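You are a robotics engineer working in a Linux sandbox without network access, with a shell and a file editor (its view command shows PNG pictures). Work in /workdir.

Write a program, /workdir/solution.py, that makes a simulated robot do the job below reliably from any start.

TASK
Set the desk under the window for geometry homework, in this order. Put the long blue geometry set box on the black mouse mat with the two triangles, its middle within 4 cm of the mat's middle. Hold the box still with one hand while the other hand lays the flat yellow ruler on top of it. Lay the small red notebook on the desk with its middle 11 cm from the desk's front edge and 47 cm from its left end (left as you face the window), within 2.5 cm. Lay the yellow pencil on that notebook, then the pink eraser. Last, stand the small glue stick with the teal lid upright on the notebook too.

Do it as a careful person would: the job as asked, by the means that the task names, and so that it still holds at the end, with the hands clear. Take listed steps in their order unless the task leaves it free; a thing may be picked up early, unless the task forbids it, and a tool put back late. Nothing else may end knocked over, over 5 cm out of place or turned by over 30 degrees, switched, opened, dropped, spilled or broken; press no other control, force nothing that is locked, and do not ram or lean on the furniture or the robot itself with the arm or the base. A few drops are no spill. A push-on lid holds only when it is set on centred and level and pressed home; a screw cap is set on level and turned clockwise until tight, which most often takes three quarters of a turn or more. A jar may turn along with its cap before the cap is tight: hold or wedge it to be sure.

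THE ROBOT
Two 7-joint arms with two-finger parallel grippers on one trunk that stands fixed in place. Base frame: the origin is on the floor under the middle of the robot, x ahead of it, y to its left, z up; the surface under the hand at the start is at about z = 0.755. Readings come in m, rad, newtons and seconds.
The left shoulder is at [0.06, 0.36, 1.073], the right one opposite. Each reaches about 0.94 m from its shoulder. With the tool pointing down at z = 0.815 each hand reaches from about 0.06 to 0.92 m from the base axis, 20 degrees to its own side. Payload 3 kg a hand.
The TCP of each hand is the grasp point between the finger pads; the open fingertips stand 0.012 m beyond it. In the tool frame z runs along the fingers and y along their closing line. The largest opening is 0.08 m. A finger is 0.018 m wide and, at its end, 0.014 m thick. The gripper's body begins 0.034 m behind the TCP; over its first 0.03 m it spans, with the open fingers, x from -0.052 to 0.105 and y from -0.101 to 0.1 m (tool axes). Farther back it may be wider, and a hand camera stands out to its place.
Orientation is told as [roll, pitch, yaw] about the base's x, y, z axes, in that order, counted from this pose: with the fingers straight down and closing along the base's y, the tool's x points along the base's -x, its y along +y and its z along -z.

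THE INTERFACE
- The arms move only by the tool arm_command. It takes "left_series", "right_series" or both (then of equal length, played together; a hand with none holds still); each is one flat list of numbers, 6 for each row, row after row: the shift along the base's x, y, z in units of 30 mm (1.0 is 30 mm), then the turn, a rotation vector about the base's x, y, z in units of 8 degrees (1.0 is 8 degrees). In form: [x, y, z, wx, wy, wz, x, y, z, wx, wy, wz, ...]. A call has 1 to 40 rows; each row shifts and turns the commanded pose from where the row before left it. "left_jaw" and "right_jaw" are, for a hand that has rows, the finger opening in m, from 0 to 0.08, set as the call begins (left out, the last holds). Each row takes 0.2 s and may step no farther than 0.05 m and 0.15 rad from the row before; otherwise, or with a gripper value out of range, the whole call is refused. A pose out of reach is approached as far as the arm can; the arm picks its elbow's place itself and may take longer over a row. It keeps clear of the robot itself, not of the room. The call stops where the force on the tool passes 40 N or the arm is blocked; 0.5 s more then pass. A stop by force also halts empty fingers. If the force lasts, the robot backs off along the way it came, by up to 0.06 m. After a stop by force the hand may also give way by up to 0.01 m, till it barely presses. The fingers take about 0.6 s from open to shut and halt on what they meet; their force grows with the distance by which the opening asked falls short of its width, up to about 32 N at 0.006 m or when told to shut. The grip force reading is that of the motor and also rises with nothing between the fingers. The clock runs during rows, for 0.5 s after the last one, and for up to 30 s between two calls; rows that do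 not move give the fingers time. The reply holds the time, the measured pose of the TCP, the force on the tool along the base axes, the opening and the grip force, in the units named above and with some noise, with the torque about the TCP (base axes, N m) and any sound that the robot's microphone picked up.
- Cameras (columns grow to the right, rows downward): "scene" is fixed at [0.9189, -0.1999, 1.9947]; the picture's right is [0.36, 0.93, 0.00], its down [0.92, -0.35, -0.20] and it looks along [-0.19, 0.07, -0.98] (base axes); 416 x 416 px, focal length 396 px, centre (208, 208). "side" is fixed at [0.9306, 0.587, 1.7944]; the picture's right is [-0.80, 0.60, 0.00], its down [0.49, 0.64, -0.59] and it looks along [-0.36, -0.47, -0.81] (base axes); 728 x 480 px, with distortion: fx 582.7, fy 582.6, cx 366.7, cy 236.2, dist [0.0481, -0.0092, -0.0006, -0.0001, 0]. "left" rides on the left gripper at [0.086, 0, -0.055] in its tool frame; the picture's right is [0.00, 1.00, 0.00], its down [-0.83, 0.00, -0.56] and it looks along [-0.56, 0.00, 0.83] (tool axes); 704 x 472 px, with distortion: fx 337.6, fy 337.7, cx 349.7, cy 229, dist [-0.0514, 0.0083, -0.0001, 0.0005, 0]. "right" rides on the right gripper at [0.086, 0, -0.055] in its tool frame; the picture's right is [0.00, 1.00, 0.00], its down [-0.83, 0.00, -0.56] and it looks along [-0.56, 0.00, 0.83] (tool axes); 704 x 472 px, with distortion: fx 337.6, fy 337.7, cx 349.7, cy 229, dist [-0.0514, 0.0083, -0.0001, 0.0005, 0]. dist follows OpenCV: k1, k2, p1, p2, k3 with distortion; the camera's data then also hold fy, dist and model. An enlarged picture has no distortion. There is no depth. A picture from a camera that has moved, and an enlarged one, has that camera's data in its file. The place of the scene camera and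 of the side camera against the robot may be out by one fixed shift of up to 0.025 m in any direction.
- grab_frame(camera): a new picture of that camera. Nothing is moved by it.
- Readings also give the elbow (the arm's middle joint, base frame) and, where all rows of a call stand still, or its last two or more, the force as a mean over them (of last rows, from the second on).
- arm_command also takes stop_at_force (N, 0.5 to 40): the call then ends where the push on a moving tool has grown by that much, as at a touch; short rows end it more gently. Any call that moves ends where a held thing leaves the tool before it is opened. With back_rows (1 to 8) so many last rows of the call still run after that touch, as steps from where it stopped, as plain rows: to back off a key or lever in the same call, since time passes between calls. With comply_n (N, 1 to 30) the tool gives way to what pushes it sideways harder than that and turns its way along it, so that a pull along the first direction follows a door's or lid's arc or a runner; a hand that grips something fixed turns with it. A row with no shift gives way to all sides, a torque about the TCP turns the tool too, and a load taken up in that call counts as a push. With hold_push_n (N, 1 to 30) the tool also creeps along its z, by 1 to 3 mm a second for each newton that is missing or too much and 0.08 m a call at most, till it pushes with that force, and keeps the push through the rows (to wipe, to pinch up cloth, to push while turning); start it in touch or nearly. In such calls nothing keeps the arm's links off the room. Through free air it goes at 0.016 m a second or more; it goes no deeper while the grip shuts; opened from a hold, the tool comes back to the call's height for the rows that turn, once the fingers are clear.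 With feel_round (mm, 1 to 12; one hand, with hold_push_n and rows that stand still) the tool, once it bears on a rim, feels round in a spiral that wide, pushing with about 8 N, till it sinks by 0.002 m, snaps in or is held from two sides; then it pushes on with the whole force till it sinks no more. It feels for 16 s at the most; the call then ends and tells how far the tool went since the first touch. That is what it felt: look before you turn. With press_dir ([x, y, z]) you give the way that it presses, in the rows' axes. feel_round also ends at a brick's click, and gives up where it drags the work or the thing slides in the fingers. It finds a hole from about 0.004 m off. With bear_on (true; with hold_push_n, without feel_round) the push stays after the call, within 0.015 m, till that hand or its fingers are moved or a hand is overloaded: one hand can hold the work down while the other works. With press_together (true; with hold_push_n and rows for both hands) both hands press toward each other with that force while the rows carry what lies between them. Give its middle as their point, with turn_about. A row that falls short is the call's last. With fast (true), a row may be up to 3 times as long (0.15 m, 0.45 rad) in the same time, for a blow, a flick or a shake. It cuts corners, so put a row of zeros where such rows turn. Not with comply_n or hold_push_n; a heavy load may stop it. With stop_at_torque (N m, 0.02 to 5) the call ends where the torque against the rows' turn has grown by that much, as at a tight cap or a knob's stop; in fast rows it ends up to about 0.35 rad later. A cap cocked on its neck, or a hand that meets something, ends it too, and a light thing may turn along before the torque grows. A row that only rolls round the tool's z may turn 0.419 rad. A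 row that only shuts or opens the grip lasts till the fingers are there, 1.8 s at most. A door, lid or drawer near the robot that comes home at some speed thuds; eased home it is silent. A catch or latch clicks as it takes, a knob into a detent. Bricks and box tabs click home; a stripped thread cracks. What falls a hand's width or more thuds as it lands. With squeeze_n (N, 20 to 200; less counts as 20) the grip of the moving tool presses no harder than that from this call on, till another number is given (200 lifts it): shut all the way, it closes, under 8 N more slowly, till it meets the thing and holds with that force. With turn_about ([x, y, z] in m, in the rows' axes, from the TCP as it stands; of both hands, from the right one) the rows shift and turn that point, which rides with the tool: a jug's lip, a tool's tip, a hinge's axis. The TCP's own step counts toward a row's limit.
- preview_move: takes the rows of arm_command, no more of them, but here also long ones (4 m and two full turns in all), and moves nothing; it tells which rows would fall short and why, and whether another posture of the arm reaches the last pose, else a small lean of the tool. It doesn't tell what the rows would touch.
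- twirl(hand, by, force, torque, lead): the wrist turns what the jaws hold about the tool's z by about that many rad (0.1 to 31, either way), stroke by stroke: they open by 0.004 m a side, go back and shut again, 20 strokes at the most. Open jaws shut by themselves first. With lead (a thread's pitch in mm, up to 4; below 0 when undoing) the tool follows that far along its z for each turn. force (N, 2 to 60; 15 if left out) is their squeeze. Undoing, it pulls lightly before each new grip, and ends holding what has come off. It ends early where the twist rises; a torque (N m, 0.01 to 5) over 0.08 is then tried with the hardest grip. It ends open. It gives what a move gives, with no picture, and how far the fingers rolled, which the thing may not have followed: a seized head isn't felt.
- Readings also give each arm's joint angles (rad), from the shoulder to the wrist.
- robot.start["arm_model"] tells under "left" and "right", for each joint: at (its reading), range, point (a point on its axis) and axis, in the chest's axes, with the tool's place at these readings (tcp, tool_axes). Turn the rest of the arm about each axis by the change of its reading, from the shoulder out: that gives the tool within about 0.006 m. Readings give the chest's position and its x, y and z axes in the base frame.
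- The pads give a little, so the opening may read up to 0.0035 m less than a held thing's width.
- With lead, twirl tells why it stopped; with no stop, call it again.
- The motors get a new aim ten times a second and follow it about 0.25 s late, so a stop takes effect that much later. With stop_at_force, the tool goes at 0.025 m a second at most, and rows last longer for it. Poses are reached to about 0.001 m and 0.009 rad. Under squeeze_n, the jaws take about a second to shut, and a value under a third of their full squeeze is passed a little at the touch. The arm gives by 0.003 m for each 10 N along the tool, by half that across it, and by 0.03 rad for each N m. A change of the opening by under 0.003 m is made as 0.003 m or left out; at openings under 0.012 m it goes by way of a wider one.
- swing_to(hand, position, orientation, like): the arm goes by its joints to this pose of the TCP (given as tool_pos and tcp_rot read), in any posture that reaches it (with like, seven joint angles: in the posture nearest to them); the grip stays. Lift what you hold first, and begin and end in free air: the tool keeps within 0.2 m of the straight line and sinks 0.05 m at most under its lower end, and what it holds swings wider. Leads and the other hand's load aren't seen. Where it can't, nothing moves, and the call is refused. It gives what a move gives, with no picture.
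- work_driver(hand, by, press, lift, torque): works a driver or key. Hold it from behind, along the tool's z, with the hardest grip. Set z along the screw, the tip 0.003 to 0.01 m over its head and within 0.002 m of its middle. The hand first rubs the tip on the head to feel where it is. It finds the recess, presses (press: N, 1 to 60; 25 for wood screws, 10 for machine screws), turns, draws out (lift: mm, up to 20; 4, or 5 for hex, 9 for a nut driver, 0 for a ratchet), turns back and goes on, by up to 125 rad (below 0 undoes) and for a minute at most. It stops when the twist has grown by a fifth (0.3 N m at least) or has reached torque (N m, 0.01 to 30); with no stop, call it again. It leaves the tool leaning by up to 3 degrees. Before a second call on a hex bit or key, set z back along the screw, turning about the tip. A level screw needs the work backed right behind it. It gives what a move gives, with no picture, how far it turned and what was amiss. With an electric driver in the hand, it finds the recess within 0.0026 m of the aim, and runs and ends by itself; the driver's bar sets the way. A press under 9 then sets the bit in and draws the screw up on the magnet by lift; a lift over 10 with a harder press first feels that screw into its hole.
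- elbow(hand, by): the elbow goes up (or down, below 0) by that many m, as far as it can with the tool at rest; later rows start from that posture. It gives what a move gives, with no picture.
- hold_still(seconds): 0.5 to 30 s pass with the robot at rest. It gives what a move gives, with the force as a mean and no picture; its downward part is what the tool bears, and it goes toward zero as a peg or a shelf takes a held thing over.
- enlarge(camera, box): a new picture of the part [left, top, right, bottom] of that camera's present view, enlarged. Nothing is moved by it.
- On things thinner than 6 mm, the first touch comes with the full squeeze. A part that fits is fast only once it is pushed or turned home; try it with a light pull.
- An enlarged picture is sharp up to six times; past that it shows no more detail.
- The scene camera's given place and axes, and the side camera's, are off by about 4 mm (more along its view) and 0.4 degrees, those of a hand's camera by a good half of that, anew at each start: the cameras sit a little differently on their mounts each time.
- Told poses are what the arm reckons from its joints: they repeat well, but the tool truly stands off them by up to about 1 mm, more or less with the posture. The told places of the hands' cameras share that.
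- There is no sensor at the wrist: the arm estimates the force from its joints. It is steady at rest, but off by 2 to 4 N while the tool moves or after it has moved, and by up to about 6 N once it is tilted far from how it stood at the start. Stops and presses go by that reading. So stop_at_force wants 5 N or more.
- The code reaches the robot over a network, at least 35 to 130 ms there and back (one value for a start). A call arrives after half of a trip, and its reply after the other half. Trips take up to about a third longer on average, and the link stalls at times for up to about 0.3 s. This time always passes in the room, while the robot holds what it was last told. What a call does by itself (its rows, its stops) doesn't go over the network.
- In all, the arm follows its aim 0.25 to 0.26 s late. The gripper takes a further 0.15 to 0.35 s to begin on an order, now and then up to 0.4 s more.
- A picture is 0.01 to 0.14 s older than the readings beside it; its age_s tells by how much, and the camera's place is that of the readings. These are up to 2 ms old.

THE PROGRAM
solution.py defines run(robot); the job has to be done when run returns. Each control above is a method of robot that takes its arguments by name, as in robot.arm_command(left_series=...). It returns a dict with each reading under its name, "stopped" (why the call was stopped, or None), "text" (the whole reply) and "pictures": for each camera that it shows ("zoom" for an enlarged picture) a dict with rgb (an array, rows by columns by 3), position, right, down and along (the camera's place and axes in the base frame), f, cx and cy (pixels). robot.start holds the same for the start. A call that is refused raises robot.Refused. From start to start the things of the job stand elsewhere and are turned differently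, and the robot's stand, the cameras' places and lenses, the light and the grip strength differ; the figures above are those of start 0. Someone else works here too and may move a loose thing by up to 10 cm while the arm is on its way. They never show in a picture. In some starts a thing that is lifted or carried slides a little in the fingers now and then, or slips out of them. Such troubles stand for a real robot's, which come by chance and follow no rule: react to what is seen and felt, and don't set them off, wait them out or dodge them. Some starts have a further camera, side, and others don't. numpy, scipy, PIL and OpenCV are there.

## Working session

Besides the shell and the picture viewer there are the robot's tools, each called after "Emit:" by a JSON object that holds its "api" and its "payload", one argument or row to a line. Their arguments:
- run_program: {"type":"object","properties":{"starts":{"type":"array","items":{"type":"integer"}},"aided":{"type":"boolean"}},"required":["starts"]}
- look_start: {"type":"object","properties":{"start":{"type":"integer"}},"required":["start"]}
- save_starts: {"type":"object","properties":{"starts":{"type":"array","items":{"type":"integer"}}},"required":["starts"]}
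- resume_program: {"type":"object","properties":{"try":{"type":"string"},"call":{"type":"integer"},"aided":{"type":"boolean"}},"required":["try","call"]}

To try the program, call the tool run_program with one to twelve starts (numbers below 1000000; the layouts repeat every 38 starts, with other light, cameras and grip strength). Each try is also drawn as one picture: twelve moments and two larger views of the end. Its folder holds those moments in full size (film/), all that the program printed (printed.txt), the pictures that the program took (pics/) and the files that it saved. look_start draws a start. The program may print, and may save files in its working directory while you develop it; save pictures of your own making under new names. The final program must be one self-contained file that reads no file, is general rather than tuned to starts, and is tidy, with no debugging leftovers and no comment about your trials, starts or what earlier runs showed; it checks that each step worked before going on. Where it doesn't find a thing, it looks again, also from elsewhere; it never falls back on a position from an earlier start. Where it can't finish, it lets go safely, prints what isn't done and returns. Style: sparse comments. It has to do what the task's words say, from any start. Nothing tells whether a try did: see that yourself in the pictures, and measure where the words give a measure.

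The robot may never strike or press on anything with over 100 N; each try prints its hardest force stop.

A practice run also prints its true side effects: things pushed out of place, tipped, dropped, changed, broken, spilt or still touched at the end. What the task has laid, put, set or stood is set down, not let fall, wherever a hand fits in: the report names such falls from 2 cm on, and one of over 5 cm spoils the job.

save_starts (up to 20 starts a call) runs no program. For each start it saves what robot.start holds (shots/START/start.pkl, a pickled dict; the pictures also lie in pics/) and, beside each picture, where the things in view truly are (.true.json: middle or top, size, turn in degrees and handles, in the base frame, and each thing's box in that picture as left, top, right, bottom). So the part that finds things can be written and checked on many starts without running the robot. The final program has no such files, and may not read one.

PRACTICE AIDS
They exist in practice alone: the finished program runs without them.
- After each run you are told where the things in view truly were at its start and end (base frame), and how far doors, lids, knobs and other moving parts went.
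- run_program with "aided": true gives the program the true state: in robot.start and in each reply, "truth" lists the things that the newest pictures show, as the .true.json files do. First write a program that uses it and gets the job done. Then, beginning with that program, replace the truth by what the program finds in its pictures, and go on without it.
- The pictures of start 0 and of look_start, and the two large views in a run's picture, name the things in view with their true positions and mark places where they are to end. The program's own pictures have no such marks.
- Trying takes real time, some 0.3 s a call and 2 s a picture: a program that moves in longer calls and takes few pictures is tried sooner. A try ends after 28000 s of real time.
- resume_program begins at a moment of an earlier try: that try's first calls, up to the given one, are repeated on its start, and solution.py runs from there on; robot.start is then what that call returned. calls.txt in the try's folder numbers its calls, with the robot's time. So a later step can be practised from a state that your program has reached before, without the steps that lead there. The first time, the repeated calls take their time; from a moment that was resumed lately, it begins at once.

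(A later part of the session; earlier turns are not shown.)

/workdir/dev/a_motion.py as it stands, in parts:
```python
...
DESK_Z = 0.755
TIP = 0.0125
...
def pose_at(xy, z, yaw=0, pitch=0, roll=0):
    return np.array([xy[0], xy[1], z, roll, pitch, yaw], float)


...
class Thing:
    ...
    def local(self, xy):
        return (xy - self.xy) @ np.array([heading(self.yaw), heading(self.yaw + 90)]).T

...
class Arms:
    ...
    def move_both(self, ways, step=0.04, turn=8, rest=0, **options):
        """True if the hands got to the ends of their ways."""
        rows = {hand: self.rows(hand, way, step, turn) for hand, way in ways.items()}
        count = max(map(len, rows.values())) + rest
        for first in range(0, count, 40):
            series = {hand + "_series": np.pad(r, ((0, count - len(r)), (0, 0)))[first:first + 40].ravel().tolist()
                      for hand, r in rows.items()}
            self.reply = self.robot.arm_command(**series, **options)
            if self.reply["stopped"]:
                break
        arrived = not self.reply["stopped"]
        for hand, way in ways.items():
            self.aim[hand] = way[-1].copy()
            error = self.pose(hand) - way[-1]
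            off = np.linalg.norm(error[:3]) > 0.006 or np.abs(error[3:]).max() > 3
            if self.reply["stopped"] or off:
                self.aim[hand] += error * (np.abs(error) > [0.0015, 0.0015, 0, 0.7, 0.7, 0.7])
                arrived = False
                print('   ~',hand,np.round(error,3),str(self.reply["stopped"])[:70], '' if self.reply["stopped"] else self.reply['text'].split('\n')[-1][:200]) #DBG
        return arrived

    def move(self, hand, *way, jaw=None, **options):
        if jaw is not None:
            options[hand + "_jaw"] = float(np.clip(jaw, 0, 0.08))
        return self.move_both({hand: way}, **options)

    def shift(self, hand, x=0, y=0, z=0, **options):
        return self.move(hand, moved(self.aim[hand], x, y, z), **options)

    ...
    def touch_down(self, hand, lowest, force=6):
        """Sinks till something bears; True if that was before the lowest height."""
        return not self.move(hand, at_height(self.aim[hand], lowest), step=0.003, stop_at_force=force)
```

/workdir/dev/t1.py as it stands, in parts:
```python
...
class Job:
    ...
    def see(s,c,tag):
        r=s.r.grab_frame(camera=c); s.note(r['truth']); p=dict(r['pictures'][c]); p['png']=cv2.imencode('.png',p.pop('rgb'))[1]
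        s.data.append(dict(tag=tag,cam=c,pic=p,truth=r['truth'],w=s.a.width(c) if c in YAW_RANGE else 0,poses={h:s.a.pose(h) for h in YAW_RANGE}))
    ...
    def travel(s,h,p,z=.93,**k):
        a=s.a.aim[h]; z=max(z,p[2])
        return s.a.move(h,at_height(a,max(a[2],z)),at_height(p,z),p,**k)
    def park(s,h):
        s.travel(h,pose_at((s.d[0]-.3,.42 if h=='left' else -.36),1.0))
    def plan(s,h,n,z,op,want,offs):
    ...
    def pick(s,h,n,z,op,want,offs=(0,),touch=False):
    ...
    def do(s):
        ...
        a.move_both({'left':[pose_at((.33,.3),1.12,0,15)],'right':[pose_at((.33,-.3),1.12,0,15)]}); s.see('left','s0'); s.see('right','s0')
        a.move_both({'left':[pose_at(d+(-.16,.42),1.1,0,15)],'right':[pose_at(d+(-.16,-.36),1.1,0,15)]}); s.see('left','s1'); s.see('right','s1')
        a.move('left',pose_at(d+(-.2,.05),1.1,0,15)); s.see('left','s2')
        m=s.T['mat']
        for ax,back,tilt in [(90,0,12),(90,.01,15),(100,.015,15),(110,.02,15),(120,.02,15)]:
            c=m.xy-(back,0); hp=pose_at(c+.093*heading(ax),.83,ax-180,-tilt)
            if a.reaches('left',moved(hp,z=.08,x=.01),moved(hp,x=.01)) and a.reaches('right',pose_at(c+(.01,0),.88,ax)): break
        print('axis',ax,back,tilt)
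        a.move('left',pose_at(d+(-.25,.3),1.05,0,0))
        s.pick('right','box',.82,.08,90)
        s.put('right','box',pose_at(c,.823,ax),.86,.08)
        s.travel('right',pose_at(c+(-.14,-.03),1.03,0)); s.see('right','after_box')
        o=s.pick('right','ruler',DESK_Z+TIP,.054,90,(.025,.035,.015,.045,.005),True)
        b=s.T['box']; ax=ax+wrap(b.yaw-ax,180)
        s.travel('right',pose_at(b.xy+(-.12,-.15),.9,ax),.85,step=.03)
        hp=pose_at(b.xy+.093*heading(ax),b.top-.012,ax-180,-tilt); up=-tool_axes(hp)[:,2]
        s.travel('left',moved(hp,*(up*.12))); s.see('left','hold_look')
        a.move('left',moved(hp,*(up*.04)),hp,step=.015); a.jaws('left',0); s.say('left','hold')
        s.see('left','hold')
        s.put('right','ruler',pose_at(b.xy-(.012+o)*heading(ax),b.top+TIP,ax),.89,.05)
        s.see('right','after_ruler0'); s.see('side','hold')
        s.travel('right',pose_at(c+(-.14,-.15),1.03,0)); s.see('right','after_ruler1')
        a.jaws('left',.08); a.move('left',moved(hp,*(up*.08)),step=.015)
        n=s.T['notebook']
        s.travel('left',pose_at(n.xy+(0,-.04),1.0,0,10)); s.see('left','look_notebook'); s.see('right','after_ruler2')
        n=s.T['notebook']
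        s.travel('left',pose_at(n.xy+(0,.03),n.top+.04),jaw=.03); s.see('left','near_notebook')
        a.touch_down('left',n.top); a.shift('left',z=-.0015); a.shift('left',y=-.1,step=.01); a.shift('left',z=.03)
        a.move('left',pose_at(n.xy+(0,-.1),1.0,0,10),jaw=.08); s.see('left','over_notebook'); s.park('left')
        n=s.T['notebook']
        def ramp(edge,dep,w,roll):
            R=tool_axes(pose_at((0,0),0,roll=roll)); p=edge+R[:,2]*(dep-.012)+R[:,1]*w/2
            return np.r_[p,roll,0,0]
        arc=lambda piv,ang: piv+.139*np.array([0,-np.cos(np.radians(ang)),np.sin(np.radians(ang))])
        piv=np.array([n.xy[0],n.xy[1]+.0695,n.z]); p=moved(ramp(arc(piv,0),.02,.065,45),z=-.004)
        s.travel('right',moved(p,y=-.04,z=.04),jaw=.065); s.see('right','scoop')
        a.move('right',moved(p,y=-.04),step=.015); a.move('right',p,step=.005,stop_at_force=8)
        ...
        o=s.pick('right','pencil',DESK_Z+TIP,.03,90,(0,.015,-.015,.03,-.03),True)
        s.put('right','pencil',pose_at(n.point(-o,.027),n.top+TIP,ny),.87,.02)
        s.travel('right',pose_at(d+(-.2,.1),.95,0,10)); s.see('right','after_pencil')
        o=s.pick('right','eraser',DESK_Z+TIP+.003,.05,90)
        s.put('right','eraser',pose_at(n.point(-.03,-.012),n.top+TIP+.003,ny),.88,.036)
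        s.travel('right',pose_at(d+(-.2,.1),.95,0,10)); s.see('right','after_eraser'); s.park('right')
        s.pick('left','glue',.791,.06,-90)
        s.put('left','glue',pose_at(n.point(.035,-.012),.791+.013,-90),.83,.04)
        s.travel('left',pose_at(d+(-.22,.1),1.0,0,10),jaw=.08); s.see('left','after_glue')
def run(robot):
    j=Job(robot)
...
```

Emit:
{"api": "run_program", "payload": {
  "starts": [10],
  "aided": true
}}

```text
start 10: the program ran to its end; ended at 239 s after 171 calls; force stops 0; side effects: none; picture: runs/006_start10/film.png
truly, at the start (base frame, m): geometry set box middle [0.747, -0.53, 0.797], turned -171.0 degrees; mouse mat middle [0.82, -0.12, 0.756], turned -90.0 degrees; ruler middle [0.601, -0.128, 0.756], turned -90.0 degrees; notebook middle [0.66, 0.318, 0.81], turned 1.0 degrees; window desk top [0.84, -0.1, 0.755], turned -90.0 degrees; pencil middle [0.645, -0.185, 0.758], turned -93.0 degrees; big pink eraser middle [0.588, -0.383, 0.764], turned -103.0 degrees; glue stick middle [0.76, 0.08, 0.78], turned -90.0 degrees; workbook middle [0.699, 0.313, 0.798], turned -83.0 degrees; earphone case middle [0.77, 0.315, 0.828], turned -85.0 degrees; workbook middle [0.697, 0.317, 0.789], turned -84.0 degrees; workbook middle [0.702, 0.312, 0.781], turned -90.0 degrees; workbook middle [0.7, 0.316, 0.774], turned -86.0 degrees; glue stick lid middle [0.76, 0.08, 0.812], turned -90.0 degrees; workbook middle [0.703, 0.315, 0.767], turned -86.0 degrees; workbook middle [0.702, 0.313, 0.759], turned -83.0 degrees
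truly, at the end (base frame, m): geometry set box middle [0.801, -0.122, 0.8], turned -60.0 degrees; mouse mat middle [0.82, -0.12, 0.756], turned -90.0 degrees; ruler middle [0.807, -0.131, 0.844], turned -60.0 degrees; notebook middle [0.645, 0.266, 0.81], turned -1.0 degrees; window desk top [0.84, -0.1, 0.755], turned -90.0 degrees; pencil middle [0.616, 0.222, 0.82], turned -92.0 degrees; big pink eraser middle [0.661, 0.133, 0.764], turned 92.0 degrees; glue stick middle [0.76, 0.08, 0.78], turned -90.0 degrees; glue stick lid middle [0.76, 0.08, 0.812], turned -90.0 degrees; workbook middle [0.699, 0.32, 0.798], turned -85.0 degrees; workbook middle [0.697, 0.317, 0.789], turned -84.0 degrees; earphone case middle [0.77, 0.321, 0.828], turned -86.0 degrees; workbook middle [0.702, 0.312, 0.781], turned -90.0 degrees; workbook middle [0.7, 0.316, 0.774], turned -86.0 degrees; workbook middle [0.703, 0.315, 0.767], turned -86.0 degrees; workbook middle [0.702, 0.313, 0.759], turned -83.0 degrees
truly, parts that move: desk lamp head turns from 0 (shut) to 50 (open) degrees: 0.1 at the start, 0.1 to 0.1 on the way, 0.1 at the end; monitor power key slides from 0 (shut) to 2 (open) mm: -0 at the start, -0 to -0 on the way, -0 at the end; grey laptop lid turns from 0 (shut) to 110 (open) degrees: -0 at the start, -0 to -0 on the way, -0 at the end; desk lamp key slides from 0 (shut) to 2 (open) mm: -0 at the start, -0 to -0 on the way, -0 at the end; hand fan rotor turns from 0 (shut) to 360 (open) degrees: -0 at the start, -0 to -0 on the way, -0 at the end
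 0.2884, 0.9775, -1.4897, -0.2292, -38.5028] F [2.0, 14.1, 0.1] w 0.0 t 206.7
   ~ left [-0.002 -0.002 -0.019  1.318  0.    -0.573] None chest axes: [[1.0, 0.0, 0.0], [0.0, 1.0, 0.0], [0.0, 0.0, 1.0]]
   ~ left [-0.123  0.189  0.061 -0.229 -0.401 49.778] None chest axes: [[1.0, 0.0, -0.0001], [0.0, 1.0, 0.0001], [0.0001, -0.0001, 1.0]]
   moved eraser [0.661 0.133] -> [0.661, 0.133, 0.764] 92.0 180 t 211.9
   ~ left [-0.123  0.204  0.151 -0.344 -0.401 49.893] None chest axes: [[1.0, 0.0, 0.0], [0.0, 1.0, 0.0], [0.0, 0.0, 1.0]]
   moved eraser [0.661 0.133] -> [0.661, 0.133, 0.764] 92.0 180 t 213.4
   ~ left [-0.122  0.203  0.216 -0.516 -0.458 49.721] None chest axes: [[1.0, 0.0, -0.0001], [0.0, 1.0, 0.0], [0.0001, 0.0, 1.0]]
grip glue clear 0.025 off 0 left [0.6373, 0.2835, 1.0066, -0.6303, -0.573, -40.2789] F [0.8, 15.9, 0.5] w 0.0 t 216.9
   ~ left [-0.001 -0.    -0.049 -0.573 -0.286 -0.115] None chest axes: [[1.0, 0.0, 0.0], [0.0, 1.0, 0.0], [0.0, 0.0, 1.0]]
   ~ left [-0.123  0.188  0.061 -0.688 -0.286 49.721] None chest axes: [[1.0, 0.0, 0.0], [0.0, 1.0, 0.0], [0.0, 0.0, 1.0]]
   moved eraser [0.661 0.133] -> [0.661, 0.133, 0.764] 92.0 180 t 221.5
   ~ left [-0.123  0.203  0.151 -0.688 -0.286 49.377] None chest axes: [[1.0, 0.0, 0.0], [0.0, 1.0, 0.0], [0.0, 0.0, 1.0]]
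   moved eraser [0.661 0.133] -> [0.661, 0.133, 0.764] 92.0 180 t 223.2
   ~ left [-0.123  0.203  0.217 -0.688 -0.286 49.377] None chest axes: [[1.0, 0.0, 0.0], [0.0, 1.0, 0.0], [0.0, 0.0, 1.0]]
grip glue clear 0.025 off 0 left [0.6369, 0.2837, 1.0076, -0.6303, -0.5157, -40.3935] F [-0.1, 14.8, -3.1] w 0.0 t 226.7
   ~ left [-0.     0.    -0.049 -0.401 -0.401  0.344] None chest axes: [[1.0, 0.0, 0.0], [0.0, 1.0, 0.0], [0.0, 0.0, 1.0]]
   ~ left [-0.123  0.188  0.061 -0.516 -0.516 49.721] None chest axes: [[1.0, 0.0, 0.0], [0.0, 1.0, 0.0], [0.0, 0.0, 1.0]]
   moved eraser [0.661 0.133] -> [0.661, 0.133, 0.764] 92.0 180 t 231.3
   ~ left [-0.123  0.203  0.151 -0.573 -0.401 49.377] None chest axes: [[1.0, 0.0, 0.0], [0.0, 1.0, 0.0], [0.0, 0.0, 1.0]]
   moved eraser [0.661 0.133] -> [0.661, 0.133, 0.764] 92.0 180 t 232.7
   ~ left [-0.123  0.203  0.217 -0.573 -0.401 49.377] None chest axes: [[1.0, 0.0, 0.0], [0.0, 1.0, 0.0], [0.0, 0.0, 1.0]]
grip glue clear 0.025 off 0 left [0.637, 0.2832, 1.0077, -0.6875, -0.4011, -40.6227] F [-1.6, 14.4, -3.3] w 0.0 t 236.3
   ~ left [-0.     0.    -0.05  -0.401 -0.401  0.458] None chest axes: [[1.0, 0.0, 0.0], [0.0, 1.0, 0.0], [0.0, 0.0, 1.0]]
STUCK glue
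```

```bash
cd /workdir/runs/006_start10; sed 's/None chest axes.*//' printed.txt | cut -c1-190 | head -75
```

```text
axis 120 0.02 15
grip box clear 0.128 off 0 right [0.7474, -0.5304, 0.8197, -0.1146, 0.1146, 9.11] F [2.7, -1.3, 0.5] w 0.0465 t 20.0
over True right [0.8005, -0.12, 0.843, -0.1719, 0.1146, 119.8055] F [1.5, -1.7, -1.7] w 0.0465 t 24.0
   moved box [ 0.747 -0.53 ] -> [0.801, -0.121, 0.821] -60.0 0 t 24.0
   ~ right [ 0.    -0.     0.004 -0.115  0.115  0.207] stopped in row 4 (right hand): the force on the tool changed by as muc 
down 0.8230 right [0.8, -0.1203, 0.8227, -0.1146, 0.1146, 120.2065] F [1.3, -0.3, -2.2] w 0.0465 t 27.0
   ~ right [ 0.002  0.     0.009 -0.172 -0.115 -0.103] stopped in row 3 (right hand): the force on the tool changed by as muc 
grip ruler clear 0.000 off 0.025 right [0.6024, -0.1529, 0.7728, -0.1146, -0.1146, 89.8971] F [0.3, 0.0, -1.0] w 0.0 t 47.1
   ~ right [-0.     0.001  0.005 -0.115 -0.115 -0.103] stopped in row 4 (right hand): the force on the tool changed by as muc 
grip ruler clear 0.001 off 0.025 right [0.6007, -0.1525, 0.7675, -0.1146, -0.1146, 89.8971] F [0.0, -0.9, -0.6] w 0.0327 t 59.5
   moved ruler [ 0.601 -0.128] -> [0.668, -0.25, 0.889] -60.0 0 t 65.5
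hold left [0.7548, -0.0413, 0.8322, -0.0573, -14.7823, -59.9314] F [-1.1, 0.8, 1.1] w 0.0459 t 70.6
over True right [0.8193, -0.1524, 0.875, 0.0, 0.1146, 120.092] F [2.1, 1.4, -0.2] w 0.0327 t 73.1
   moved ruler [ 0.668 -0.25 ] -> [0.807, -0.132, 0.865] -60.0 0 t 73.1
   ~ right [0.    0.001 0.004 0.    0.115 0.092] stopped in row 4 (right hand): the force on the tool changed by as muc 
down 0.8555 right [0.8197, -0.1519, 0.8554, 0.0, 0.1146, 120.092] F [0.8, 0.1, 0.2] w 0.0327 t 76.1
   moved notebook [0.66  0.318] -> [0.648, 0.346, 0.81] 1.0 0 t 95.7
   ~ left [ 0.001 -0.001  0.012  0.     0.115 -0.115] stopped in row 12 (left hand): the force on the tool changed by as muc 
   moved notebook [0.648 0.346] -> [0.648, 0.247, 0.81] 1.0 0 t 104.6
   moved notebook [0.648 0.247] -> [0.646, 0.266, 0.81] 0.0 0 t 118.5
   moved case [0.77  0.314] -> [0.77, 0.32, 0.828] -86.0 0 t 118.5
   moved pile [0.699 0.312] -> [0.699, 0.32, 0.798] -85.0 0 t 118.5
grip nb right [0.6479, 0.2364, 0.8922, 44.8053, 0.0, 0.0] F [0.8, 0.1, 1.5] w 0.0 t 120.8
edge down right [0.6398, 0.0001, 0.8295, 44.8053, 0.0, 0.0] F [-0.3, -0.3, 2.6] w 0.0 t 128.6
depth 0.053288716578676926
notebook error [0.006 0.246]
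   ~ right [-0.    -0.     0.005 -0.115 -0.401 -0.426] stopped in row 4 (right hand): the force on the tool changed by as muc 
grip pencil clear 0.033 off 0 right [0.6459, -0.1853, 0.7674, -0.1146, -0.5157, 86.5739] F [1.6, -1.2, 0.5] w 0.0063 t 154.4
   ~ right [ 0.002 -0.044  0.022 -0.286 -0.229 -0.619] 
over False right [0.6208, 0.2218, 0.8702, -0.2865, -0.2292, 89.3814] F [1.2, -0.7, 0.3] w 0.0063 t 159.0
   moved pencil [ 0.646 -0.185] -> [0.621, 0.222, 0.861] -91.0 0 t 159.0
chest axes: [[1.0, 0.0, 0.0], [0.0, 1.0, 0.0], [0.0, 0.0, 1.0]]
   ~ right [ 0.001 -0.044  0.036 -0.286 -0.229 -0.619] 
down 0.8285 right [0.6199, 0.2209, 0.8286, -0.2865, -0.2292, 89.3241] F [-1.0, -0.8, 5.0] w 0.0063 t 163.8
   ~ right [-2.1000e-02  2.2100e-01 -2.5000e-02 -2.8600e-01 -1.0172e+01  8.9381e+01] 
grip eraser clear 0.195 off 0 right [0.5887, -0.3842, 0.7706, -0.2292, -0.2865, 77.1774] F [0.9, 0.0, 1.2] w 0.0231 t 179.5
   ~ right [-0.007 -0.047  0.028 -0.115  0.    -0.504] 
over False right [0.6515, 0.1893, 0.8799, -0.1146, 0.0, 89.496] F [1.7, -1.5, -0.1] w 0.0231 t 185.1
   moved eraser [ 0.588 -0.383] -> [0.652, 0.19, 0.873] -91.0 0 t 185.1
chest axes: [[1.0, 0.0, 0.0], [0.0, 1.0, 0.0], [0.0, 0.0, 1.0]]
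   ~ right [-0.007 -0.046  0.042 -0.172 -0.115 -0.504] 
   ~ right [ 0.     0.     0.005 -0.172 -0.401 -0.504] stopped in row 18 (right hand): the force on the tool changed by as mu 
down 0.8315 right [0.6516, 0.1903, 0.8321, -0.1719, -0.4011, 89.496] F [1.1, -0.9, -0.5] w 0.0231 t 190.8
   ~ right [ 1.1000e-02  1.8900e-01 -2.3000e-02 -1.7200e-01 -1.0401e+01  8.9496e+01] 
   moved pencil [0.62  0.221] -> [0.616, 0.222, 0.82] -92.0 0 t 196.0
   moved eraser [0.652 0.19 ] -> [0.661, 0.133, 0.764] 92.0 180 t 196.0
   ~ right [ 1.0800e-01  5.4700e-01 -5.0000e-02 -1.1500e-01 -2.8600e-01  8.9496e+01] 
   ~ left [-1.2500e-01  1.9300e-01  3.0000e-02 -1.2610e+00 -2.2900e-01  5.1726e+01] 
   moved eraser [0.661 0.133] -> [0.661, 0.133, 0.764] 92.0 180 t 201.3
   ~ left [-0.125  0.209  0.121 -1.203 -0.286 51.784] 
   moved eraser [0.661 0.133] -> [0.661, 0.133, 0.764] 92.0 180 t 202.9
   ~ left [-0.125  0.209  0.186 -1.203 -0.286 51.784] 
grip glue clear 0.025 off 0 left [0.6348, 0.2884, 0.9775, -1.4897, -0.2292, -38.5028] F [2.0, 14.1, 0.1] w 0.0 t 206.7
   ~ left [-0.002 -0.002 -0.019  1.318  0.    -0.573] 
   ~ left [-0.123  0.189  0.061 -0.229 -0.401 49.778] 
   moved eraser [0.661 0.133] -> [0.661, 0.133, 0.764] 92.0 180 t 211.9
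   ~ left [-0.123  0.204  0.151 -0.344 -0.401 49.893] 
   moved eraser [0.661 0.133] -> [0.661, 0.133, 0.764] 92.0 180 t 213.4
   ~ left [-0.122  0.203  0.216 -0.516 -0.458 49.721] 
grip glue clear 0.025 off 0 left [0.6373, 0.2835, 1.0066, -0.6303, -0.573, -40.2789] F [0.8, 15.9, 0.5] w 0.0 t 216.9
   ~ left [-0.001 -0.    -0.049 -0.573 -0.286 -0.115] 
   ~ left [-0.123  0.188  0.061 -0.688 -0.286 49.721] 
   moved eraser [0.661 0.133] -> [0.661, 0.133, 0.764] 92.0 180 t 221.5
   ~ left [-0.123  0.203  0.151 -0.688 -0.286 49.377] 
   moved eraser [0.661 0.133] -> [0.661, 0.133, 0.764] 92.0 180 t 223.2
   ~ left [-0.123  0.203  0.217 -0.688 -0.286 49.377] 
grip glue clear 0.025 off 0 left [0.6369, 0.2837, 1.0076, -0.6303, -0.5157, -40.3935] F [-0.1, 14.8, -3.1] w 0.0 t 226.7
   ~ left [-0.     0.    -0.049 -0.401 -0.401  0.344] 
   ~ left [-0.123  0.188  0.061 -0.516 -0.516 49.721] 
   moved eraser [0.661 0.133] -> [0.661, 0.133, 0.764] 92.0 180 t 231.3
   ~ left [-0.123  0.203  0.151 -0.573 -0.401 49.377] 
   moved eraser [0.661 0.133] -> [0.661, 0.133, 0.764] 92.0 180 t 232.7
   ~ left [-0.123  0.203  0.217 -0.573 -0.401 49.377] 
grip glue clear 0.025 off 0 left [0.637, 0.2832, 1.0077, -0.6875, -0.4011, -40.6227] F [-1.6, 14.4, -3.3] w 0.0 t 236.3
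   ~ left [-0.     0.    -0.05  -0.401 -0.401  0.458] 
```

```bash
cd /workdir/dev; cat > dat.py <<'E'
import pickle,cv2,numpy as np,glob,sys
def load(run):
    D=pickle.load(open(glob.glob(f'/workdir/runs/{run}*/data.pkl')[0] if '/' not in run else run,'rb'))
    for d in D: d['pic']['rgb']=cv2.imdecode(d['pic'].pop('png'),1)
    return D
def sheet(ims,tags,cols,scale,out='/workdir/dev/m.png'):
    h=max(i.shape[0] for i in ims); w=max(i.shape[1] for i in ims); P=[]
    for t,i in zip(tags,ims):
        c=np.zeros((h,w,3),np.uint8); c[:i.shape[0],:i.shape[1]]=i
        c=cv2.resize(c,None,fx=scale,fy=scale,interpolation=cv2.INTER_AREA)
        cv2.putText(c,str(t),(4,14),0,.45,(0,255,255),1); P.append(c)
    while len(P)%cols: P.append(P[0]*0)
    cv2.imwrite(out,np.vstack([np.hstack(P[i:i+cols]) for i in range(0,len(P),cols)])[...,::-1])
if __name__=='__main__':
    D=load(sys.argv[1]); tags=sys.argv[4:]
    S=[(i,d) for i,d in enumerate(D) if not tags or any(d['tag'].startswith(t) or t==str(i) for t in tags)]
    sheet([d['pic']['rgb'] for i,d in S],[f"{i} {d['tag']}" for i,d in S],int(sys.argv[2]),float(sys.argv[3]))
E
python3 dat.py 006 4 .55 $(seq 0 11) $(seq 13 20)
```

```text
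(no output)
```

View /workdir/dev/m.png

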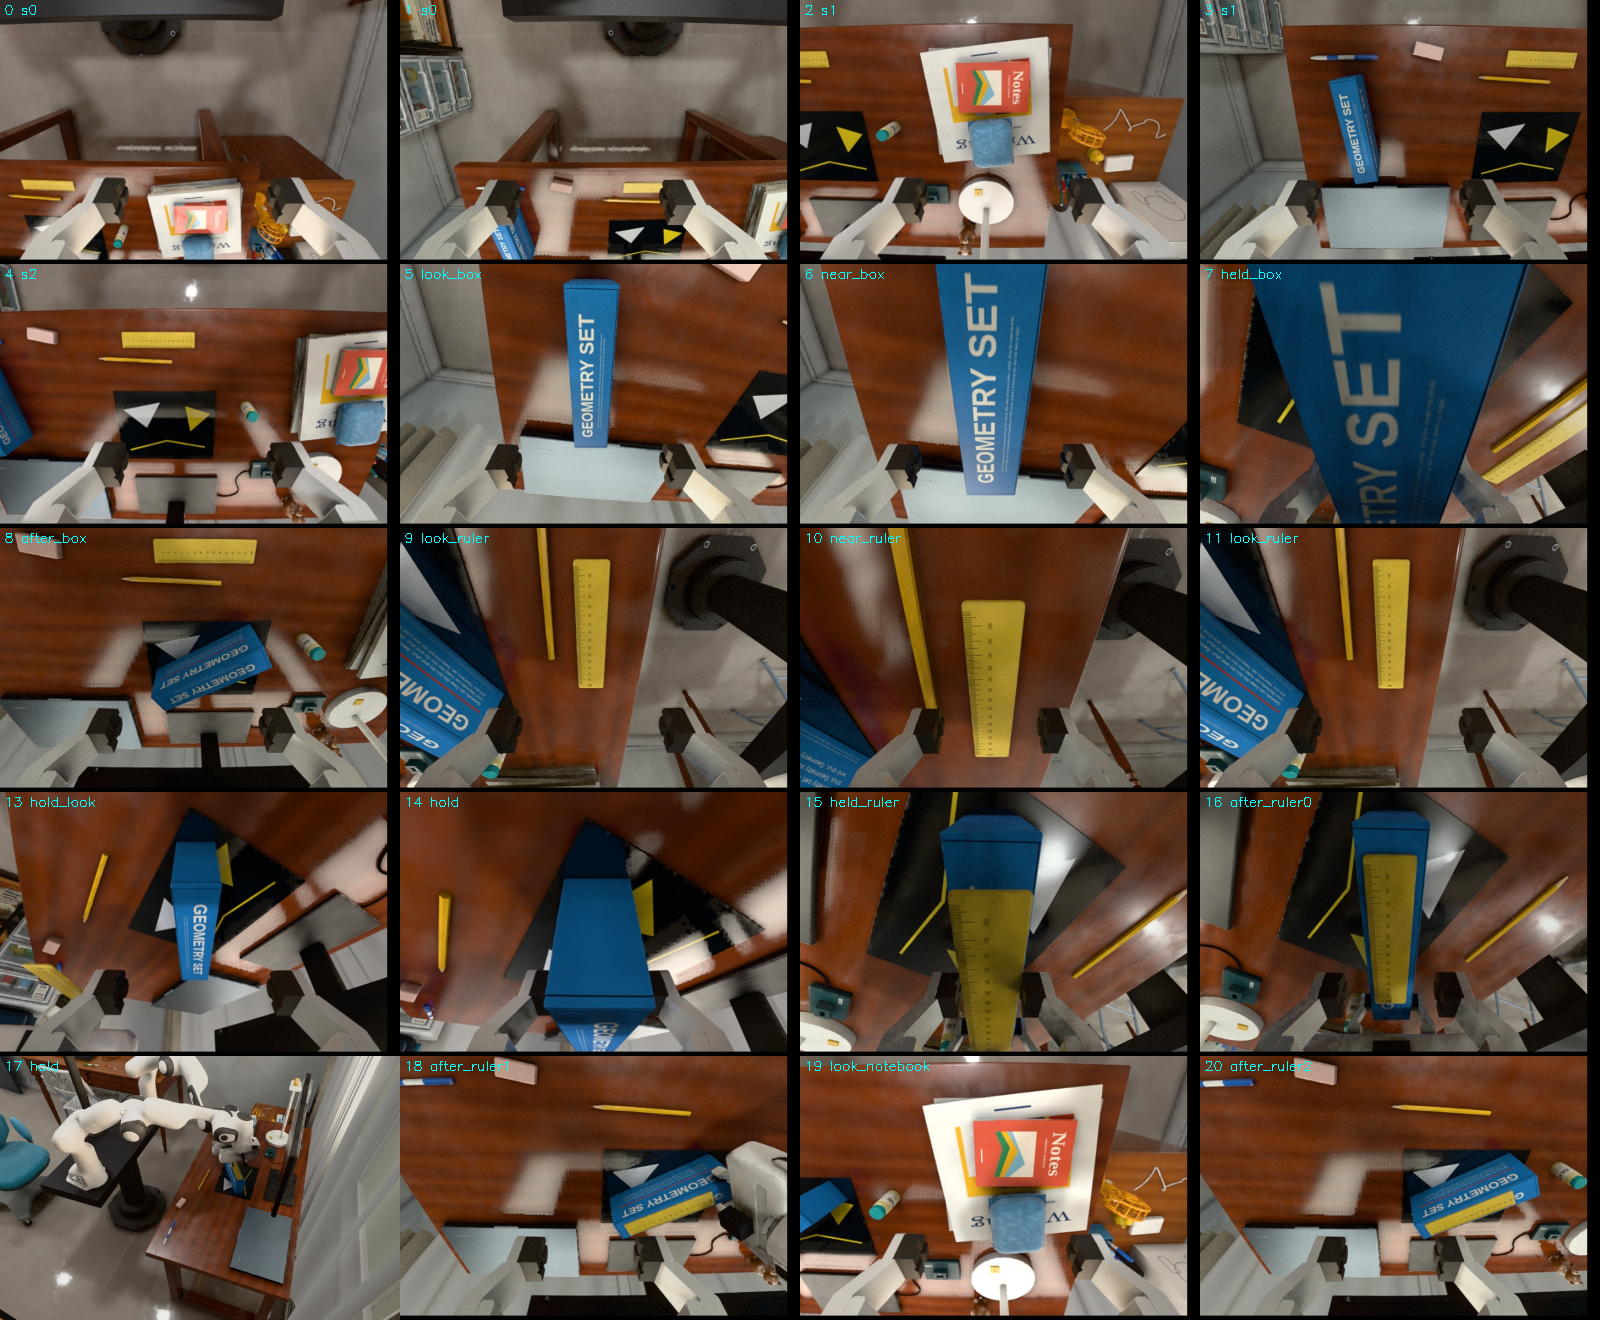

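```bash
cd /workdir/dev; python3 - <<'E'
s=open('a_motion.py').read()
s=s.replace("""'' if self.reply["stopped"] else self.reply['text'].split('\\n')[-1][:200]) #DBG""","""[l for l in self.reply['text'].split('\\n') if not l.startswith(('left_','right_','chest','clock','left joints','right joints','stopped in'))]) #DBG""")
open('a_motion.py','w').write(s)
t=open('t1.py').read()
t=t.replace("import pickle\n","import pickle,builtins\nLOG=open('log.txt','w')\nnp.set_printoptions(suppress=True)\ndef print(*a): builtins.print(*a,file=LOG,flush=True)\n")
t=t.replace("pose_at((s.d[0]-.3,.42 if h=='left' else -.36),1.0)","pose_at((.36,.48 if h=='left' else -.48),1.05)")
t=t.replace("""        a.touch_down('left',n.top); a.shift('left',z=-.0015); a.shift('left',y=-.1,step=.01); a.shift('left',z=.03)""",
"""        for i in range(3):
            if np.linalg.norm(n.xy-s.T['notebook'].xy)<.005: break
            n=s.T['notebook']; s.travel('left',pose_at(n.xy+(0,.03),n.top+.04),.86); s.see('left','near_notebook')
        a.touch_down('left',n.top); a.shift('left',z=-.0015); a.shift('left',x=d[0]-.185-n.xy[0],y=d[1]+.318-n.xy[1],step=.01); a.shift('left',z=.03)""")
t=t.replace("s.pick('right','ruler',DESK_Z+TIP,.054","s.pick('right','ruler',DESK_Z+TIP,.046")
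t=t.replace("a.move('left',pose_at(d+(-.25,.3),1.05,0,0))","s.park('left')")
t=t.replace("s.see('right','after_ruler2')","s.see('right','after_ruler2')").replace("s.see('side','hold')","")
t=t.replace("s.travel('right',pose_at(c+(-.14,-.03),1.03,0))","s.travel('right',pose_at(c+(-.14,0),1.06,0,12))")
t=t.replace("s.travel('right',pose_at(c+(-.14,-.15),1.03,0)); s.see('right','after_ruler1')","s.travel('right',pose_at(c+(-.14,-.2),1.05,60))")
t=t.replace("s.see('left','look_notebook'); s.see('right','after_ruler2')","s.see('left','look_notebook'); s.travel('right',pose_at(c+(-.14,-.04),1.06,0,12),jaw=.08); s.see('right','after_ruler2')")
t=t.replace("""s.see('left','after_glue')""","""s.see('left','after_glue')
        n=s.T['notebook']; print('END',{k:np.round(n.local(s.T[k].xy),3).tolist()+[s.T[k].z] for k in('pencil','eraser','glue')},s.T['box'].local(s.T['ruler'].xy),s.T['ruler'].z)""")
open('t1.py','w').write(t)
E
cat a_motion.py t1.py > ../solution.py
```

```text
(no output)
```

Emit:
{"api": "run_program", "payload": {
  "starts": [0,1,2,4,5,20],
  "aided": true
}}

```text
start 0: the program ran to its end; ended at 213 s after 145 calls; force stops 0; side effects: none; picture: runs/007_start0/film.png
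truly, at the start (base frame, m): geometry set box middle [0.634, -0.325, 0.797], turned -100.0 degrees; mouse mat middle [0.72, -0.07, 0.756], turned -90.0 degrees; ruler middle [0.482, -0.201, 0.756], turned 55.0 degrees; notebook middle [0.56, 0.368, 0.81], turned 1.0 degrees; window desk top [0.74, -0.05, 0.755], turned -90.0 degrees; pencil middle [0.57, -0.12, 0.758], turned -90.0 degrees; big pink eraser middle [0.755, -0.415, 0.764], turned 81.0 degrees; glue stick middle [0.66, 0.13, 0.78], turned -90.0 degrees; earphone case middle [0.67, 0.365, 0.828], turned -85.0 degrees; workbook middle [0.599, 0.363, 0.798], turned -83.0 degrees; workbook middle [0.597, 0.367, 0.789], turned -84.0 degrees; workbook middle [0.602, 0.363, 0.781], turned -90.0 degrees; workbook middle [0.6, 0.367, 0.774], turned -86.0 degrees; workbook middle [0.603, 0.365, 0.767], turned -86.0 degrees; glue stick lid middle [0.66, 0.13, 0.812], turned -90.0 degrees; workbook middle [0.602, 0.364, 0.759], turned -83.0 degrees
truly, at the end (base frame, m): geometry set box middle [0.7, -0.07, 0.8], turned -60.0 degrees; mouse mat middle [0.72, -0.07, 0.756], turned -90.0 degrees; ruler middle [0.707, -0.081, 0.844], turned 120.0 degrees; notebook middle [0.541, 0.087, 0.762], turned 0.0 degrees; window desk top [0.74, -0.05, 0.755], turned -90.0 degrees; pencil middle [0.513, 0.087, 0.772], turned -90.0 degrees; big pink eraser middle [0.553, 0.057, 0.777], turned 90.0 degrees; glue stick middle [0.554, 0.122, 0.794], turned -90.0 degrees; glue stick lid middle [0.554, 0.122, 0.825], turned -90.0 degrees; pen middle [0.5, -0.51, 0.759], turned -90.0 degrees; workbook middle [0.599, 0.362, 0.798], turned -83.0 degrees; workbook middle [0.597, 0.367, 0.789], turned -84.0 degrees; earphone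 case middle [0.67, 0.365, 0.828], turned -85.0 degrees; workbook middle [0.602, 0.362, 0.781], turned -90.0 degrees; workbook middle [0.6, 0.366, 0.774], turned -86.0 degrees; workbook middle [0.603, 0.365, 0.767], turned -86.0 degrees
truly, parts that move: desk lamp head turns from 0 (shut) to 50 (open) degrees: 0.1 at the start, 0.1 to 0.1 on the way, 0.1 at the end; monitor power key slides from 0 (shut) to 2 (open) mm: -0 at the start, -0 to -0 on the way, -0 at the end; grey laptop lid turns from 0 (shut) to 110 (open) degrees: -0 at the start, -0 to -0 on the way, -0 at the end; hand fan rotor turns from 0 (shut) to 360 (open) degrees: -0 at the start, -0 to -0 on the way, -0 at the end

start 1: the program ran to its end; ended at 204 s after 137 calls; force stops 0; side effects: geometry set broken; picture: runs/007_start1/film.png
truly, at the start (base frame, m): geometry set box middle [0.648, -0.458, 0.797], turned 111.0 degrees; mouse mat middle [0.734, -0.091, 0.756], turned 98.0 degrees; ruler middle [0.514, -0.067, 0.756], turned -93.0 degrees; notebook middle [0.56, 0.368, 0.81], turned 1.0 degrees; window desk top [0.74, -0.05, 0.755], turned -90.0 degrees; pencil middle [0.557, -0.156, 0.758], turned 89.0 degrees; big pink eraser middle [0.495, -0.241, 0.764], turned 41.0 degrees; glue stick middle [0.66, 0.13, 0.78], turned -90.0 degrees; glue stick lid middle [0.66, 0.13, 0.812], turned -90.0 degrees; earphone case middle [0.67, 0.365, 0.828], turned -85.0 degrees; workbook middle [0.599, 0.363, 0.798], turned -83.0 degrees; workbook middle [0.597, 0.367, 0.789], turned -84.0 degrees; workbook middle [0.602, 0.362, 0.781], turned -90.0 degrees; workbook middle [0.6, 0.366, 0.774], turned -86.0 degrees; pen middle [0.5, -0.51, 0.759], turned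 -90.0 degrees; workbook middle [0.603, 0.365, 0.767], turned -86.0 degrees
truly, at the end (base frame, m): geometry set box middle [0.734, -0.092, 0.8], turned 90.0 degrees; mouse mat middle [0.734, -0.091, 0.756], turned 98.0 degrees; ruler middle [0.732, -0.104, 0.844], turned -90.0 degrees; notebook middle [0.538, 0.088, 0.762], turned 0.0 degrees; window desk top [0.74, -0.05, 0.755], turned -90.0 degrees; pencil middle [0.511, 0.088, 0.772], turned 90.0 degrees; big pink eraser middle [0.551, 0.058, 0.777], turned 90.0 degrees; glue stick middle [0.551, 0.122, 0.794], turned -90.0 degrees; glue stick lid middle [0.551, 0.122, 0.825], turned -90.0 degrees; pen middle [0.5, -0.51, 0.759], turned -90.0 degrees; workbook middle [0.599, 0.362, 0.798], turned -83.0 degrees; workbook middle [0.597, 0.367, 0.789], turned -84.0 degrees; earphone case middle [0.67, 0.364, 0.828], turned -85.0 degrees; workbook middle [0.602, 0.362, 0.781], turned -90.0 degrees; workbook middle [0.6, 0.366, 0.774], turned -86.0 degrees; workbook middle [0.603, 0.365, 0.767], turned -86.0 degrees
truly, parts that move: desk lamp head turns from 0 (shut) to 50 (open) degrees: 0.1 at the start, 0.1 to 0.1 on the way, 0.1 at the end; monitor power key slides from 0 (shut) to 2 (open) mm: -0 at the start, -0 to -0 on the way, -0 at the end; grey laptop lid turns from 0 (shut) to 110 (open) degrees: -0 at the start, -0 to -0 on the way, -0 at the end; desk lamp key slides from 0 (shut) to 2 (open) mm: -0 at the start, -0 to -0 on the way, -0 at the end; hand fan rotor turns from 0 (shut) to 360 (open) degrees: -0 at the start, -0 to -0 on the way, -0 at the end

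start 2: the program ran to its end; ended at 210 s after 144 calls; force stops 0; side effects: none; picture: runs/007_start2/film.png
truly, at the start (base frame, m): geometry set box middle [0.807, -0.518, 0.797], turned 125.0 degrees; mouse mat middle [0.82, -0.07, 0.756], turned -90.0 degrees; ruler middle [0.602, -0.083, 0.756], turned -105.0 degrees; notebook middle [0.66, 0.368, 0.81], turned 1.0 degrees; window desk top [0.84, -0.05, 0.755], turned -90.0 degrees; pencil middle [0.67, -0.12, 0.758], turned -90.0 degrees; big pink eraser middle [0.649, -0.478, 0.764], turned 46.0 degrees; glue stick middle [0.76, 0.13, 0.78], turned -90.0 degrees; glue stick lid middle [0.76, 0.13, 0.812], turned -90.0 degrees; workbook middle [0.699, 0.363, 0.798], turned -83.0 degrees; workbook middle [0.697, 0.367, 0.789], turned -84.0 degrees; workbook middle [0.702, 0.362, 0.781], turned -90.0 degrees; workbook middle [0.7, 0.366, 0.774], turned -86.0 degrees; workbook middle [0.703, 0.365, 0.767], turned -86.0 degrees; earphone case middle [0.77, 0.365, 0.828], turned -85.0 degrees; workbook middle [0.702, 0.363, 0.759], turned -83.0 degrees
truly, at the end (base frame, m): geometry set box middle [0.799, -0.071, 0.8], turned 120.0 degrees; mouse mat middle [0.82, -0.07, 0.756], turned -90.0 degrees; ruler middle [0.806, -0.08, 0.844], turned -60.0 degrees; notebook middle [0.642, 0.086, 0.762], turned -1.0 degrees; window desk top [0.84, -0.05, 0.755], turned -90.0 degrees; pencil middle [0.614, 0.084, 0.772], turned -91.0 degrees; big pink eraser middle [0.652, 0.056, 0.777], turned 89.0 degrees; glue stick middle [0.654, 0.121, 0.794], turned -90.0 degrees; glue stick lid middle [0.654, 0.121, 0.825], turned -90.0 degrees; pen middle [0.6, -0.51, 0.759], turned -90.0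 degrees; workbook middle [0.699, 0.362, 0.798], turned -83.0 degrees; workbook middle [0.697, 0.367, 0.789], turned -84.0 degrees; earphone case middle [0.77, 0.364, 0.828], turned -85.0 degrees; workbook middle [0.702, 0.362, 0.781], turned -90.0 degrees; workbook middle [0.7, 0.366, 0.774], turned -86.0 degrees; workbook middle [0.703, 0.365, 0.767], turned -86.0 degrees
truly, parts that move: desk lamp head turns from 0 (shut) to 50 (open) degrees: 0.1 at the start, 0.1 to 0.1 on the way, 0.1 at the end; monitor power key slides from 0 (shut) to 2 (open) mm: -0 at the start, -0 to -0 on the way, -0 at the end; grey laptop lid turns from 0 (shut) to 110 (open) degrees: -0 at the start, -0 to -0 on the way, -0 at the end; desk lamp key slides from 0 (shut) to 2 (open) mm: -0 at the start, -0 to -0 on the way, -0 at the end

start 4: the program ran to its end; ended at 60 s after 51 calls; force stops 0; side effects: geometry set broken; picture: runs/007_start4/film.png
truly, at the start (base frame, m): geometry set box middle [0.74, -0.32, 0.797], turned 76.0 degrees; mouse mat middle [0.77, -0.07, 0.756], turned -90.0 degrees; ruler middle [0.579, -0.093, 0.756], turned 95.0 degrees; notebook middle [0.61, 0.368, 0.81], turned 1.0 degrees; window desk top [0.79, -0.05, 0.755], turned -90.0 degrees; pencil middle [0.524, -0.119, 0.758], turned -87.0 degrees; big pink eraser middle [0.615, -0.323, 0.764], turned -66.0 degrees; glue stick middle [0.71, 0.13, 0.78], turned -90.0 degrees; earphone case middle [0.72, 0.365, 0.828], turned -85.0 degrees; workbook middle [0.649, 0.363, 0.798], turned -83.0 degrees; workbook middle [0.647, 0.367, 0.789], turned -84.0 degrees; workbook middle [0.652, 0.362, 0.781], turned -90.0 degrees; glue stick lid middle [0.71, 0.13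, 0.812], turned -90.0 degrees; workbook middle [0.65, 0.366, 0.774], turned -86.0 degrees; workbook middle [0.653, 0.365, 0.767], turned -86.0 degrees; workbook middle [0.652, 0.363, 0.759], turned -83.0 degrees
truly, at the end (base frame, m): geometry set box middle [0.74, -0.32, 0.797], turned 76.0 degrees; mouse mat middle [0.77, -0.07, 0.756], turned -90.0 degrees; ruler middle [0.579, -0.093, 0.756], turned 95.0 degrees; notebook middle [0.61, 0.368, 0.81], turned 1.0 degrees; window desk top [0.79, -0.05, 0.755], turned -90.0 degrees; pencil middle [0.524, -0.119, 0.758], turned -87.0 degrees; big pink eraser middle [0.615, -0.323, 0.764], turned -66.0 degrees; glue stick middle [0.71, 0.13, 0.78], turned -90.0 degrees; grey laptop lid middle [0.975, -0.425, 0.777], turned to -0.0 degrees (shut 0.0, open 110.0); grey laptop middle [0.98, -0.425, 0.762], turned -90.0 degrees; pen middle [0.55, -0.51, 0.759], turned -90.0 degrees; workbook middle [0.649, 0.363, 0.798], turned -83.0 degrees; workbook middle [0.647, 0.367, 0.789], turned -84.0 degrees; monitor middle [1.005, -0.05, 0.997], turned -90.0 degrees; workbook middle [0.652, 0.362, 0.781], turned -90.0 degrees; workbook middle [0.65, 0.366, 0.774], turned -86.0 degrees
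truly, parts that move: desk lamp head turns from 0 (shut) to 50 (open) degrees: 0.1 at the start, 0.1 to 0.1 on the way, 0.1 at the end; monitor power key slides from 0 (shut) to 2 (open) mm: -0 at the start, -0 to -0 on the way, -0 at the end; grey laptop lid turns from 0 (shut) to 110 (open) degrees: -0 at the start, -0 to -0 on the way, -0 at the end

start 5: the program ran to its end; ended at 221 s after 151 calls; force stops 0; side effects: geometry set broken; picture: runs/007_start5/film.png
truly, at the start (base frame, m): geometry set box middle [0.581, -0.314, 0.797], turned -147.0 degrees; mouse mat middle [0.77, -0.07, 0.756], turned -90.0 degrees; ruler middle [0.516, -0.017, 0.756], turned -93.0 degrees; notebook middle [0.61, 0.368, 0.81], turned 1.0 degrees; window desk top [0.79, -0.05, 0.755], turned -90.0 degrees; pencil middle [0.716, -0.291, 0.758], turned -99.0 degrees; big pink eraser middle [0.723, -0.458, 0.764], turned 159.0 degrees; glue stick middle [0.71, 0.13, 0.78], turned -90.0 degrees; earphone case middle [0.72, 0.365, 0.828], turned -85.0 degrees; workbook middle [0.649, 0.363, 0.798], turned -83.0 degrees; glue stick lid middle [0.71, 0.13, 0.812], turned -90.0 degrees; workbook middle [0.647, 0.367, 0.789], turned -84.0 degrees; workbook middle [0.652, 0.362, 0.781], turned -90.0 degrees; workbook middle [0.65, 0.366, 0.774], turned -86.0 degrees; workbook middle [0.653, 0.365, 0.767], turned -86.0 degrees; workbook middle [0.652, 0.363, 0.759], turned -83.0 degrees
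truly, at the end (base frame, m): geometry set box middle [0.75, -0.069, 0.8], turned -60.0 degrees; mouse mat middle [0.77, -0.07, 0.756], turned -90.0 degrees; ruler middle [0.757, -0.08, 0.844], turned -60.0 degrees; notebook middle [0.593, 0.131, 0.762], turned 0.0 degrees; window desk top [0.79, -0.05, 0.755], turned -90.0 degrees; pencil middle [0.568, 0.131, 0.772], turned -90.0 degrees; big pink eraser middle [0.604, 0.102, 0.777], turned 90.0 degrees; glue stick middle [0.604, 0.166, 0.794], turned -90.0 degrees; glue stick lid middle [0.604, 0.166, 0.825], turned -90.0 degrees; pen middle [0.55, -0.51, 0.759], turned -90.0 degrees; workbook middle [0.649, 0.362, 0.798], turned -83.0 degrees; workbook middle [0.647, 0.367, 0.789], turned -84.0 degrees; earphone case middle [0.72, 0.364, 0.828], turned -85.0 degrees; workbook middle [0.652, 0.362, 0.781], turned -90.0 degrees; workbook middle [0.65, 0.366, 0.774], turned -86.0 degrees; workbook middle [0.653, 0.365, 0.767], turned -86.0 degrees
truly, parts that move: desk lamp head turns from 0 (shut) to 50 (open) degrees: 0.1 at the start, 0.1 to 0.1 on the way, 0.1 at the end; monitor power key slides from 0 (shut) to 2 (open) mm: -0 at the start, -0 to -0 on the way, -0 at the end; grey laptop lid turns from 0 (shut) to 110 (open) degrees: -0 at the start, -0 to -0 on the way, -0 at the end; hand fan rotor turns from 0 (shut) to 360 (open) degrees: -0 at the start, -0 to -0 on the way, -0 at the end

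start 20: the program ran to its end; ended at 203 s after 139 calls; force stops 0; side effects: none; picture: runs/007_start20/film.png
truly, at the start (base frame, m): geometry set box middle [0.503, -0.391, 0.797], turned 65.0 degrees; mouse mat middle [0.605, -0.08, 0.756], turned 96.0 degrees; ruler middle [0.403, 0.031, 0.756], turned 28.0 degrees; notebook middle [0.41, 0.368, 0.81], turned 1.0 degrees; window desk top [0.59, -0.05, 0.755], turned -90.0 degrees; pencil middle [0.327, -0.309, 0.758], turned -116.0 degrees; big pink eraser middle [0.619, -0.369, 0.764], turned 123.0 degrees; glue stick middle [0.51, 0.13, 0.78], turned -90.0 degrees; earphone case middle [0.52, 0.365, 0.828], turned -85.0 degrees; glue stick lid middle [0.51, 0.13, 0.812], turned -90.0 degrees; desk lamp middle [0.725, 0.347, 0.971], turned -90.0 degrees; desk lamp head middle [0.745, 0.112, 1.247], turned to 0.1 degrees (shut 0.0, open 50.0); desk lamp key middle [0.685, 0.33, 0.776], slid to -0.0 (shut 0.0, open 0.002); usb hub middle [0.705, 0.205, 0.768], turned -90.0 degrees; monitor power key middle [0.777, -0.32, 0.889], slid to -0.0 (shut 0.0, open 0.002); workbook middle [0.449, 0.363, 0.798], turned -83.0 degrees
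truly, at the end (base frame, m): geometry set box middle [0.605, -0.08, 0.8], turned 90.0 degrees; mouse mat middle [0.605, -0.08, 0.756], turned 96.0 degrees; ruler middle [0.605, -0.092, 0.844], turned 89.0 degrees; notebook middle [0.389, 0.087, 0.762], turned 0.0 degrees; window desk top [0.59, -0.05, 0.755], turned -90.0 degrees; pencil middle [0.361, 0.088, 0.772], turned -90.0 degrees; big pink eraser middle [0.402, 0.057, 0.777], turned 90.0 degrees; glue stick middle [0.401, 0.121, 0.794], turned -90.0 degrees; glue stick lid middle [0.401, 0.121, 0.825], turned -90.0 degrees; pen middle [0.35, -0.51, 0.759], turned -90.0 degrees; workbook middle [0.449, 0.362, 0.798], turned -83.0 degrees; workbook middle [0.447, 0.367, 0.789], turned -84.0 degrees; earphone case middle [0.52, 0.365, 0.828], turned -85.0 degrees; workbook middle [0.452, 0.362, 0.781], turned -90.0 degrees; workbook middle [0.45, 0.366, 0.774], turned -86.0 degrees; workbook middle [0.453, 0.365, 0.767], turned -86.0 degrees
truly, parts that move: desk lamp head turns from 0 (shut) to 50 (open) degrees: 0.1 at the start, 0.1 to 0.1 on the way, 0.1 at the end; desk lamp key slides from 0 (shut) to 2 (open) mm: -0 at the start, -0 to -0 on the way, -0 at the end; monitor power key slides from 0 (shut) to 2 (open) mm: -0 at the start, -0 to -0 on the way, -0 at the end; grey laptop lid turns from 0 (shut) to 110 (open) degrees: -0 at the start, -0 to -0 on the way, -0 at the end; hand fan rotor turns from 0 (shut) to 360 (open) degrees: -0 at the start, -0 to -0 on the way, -0 at the end
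```

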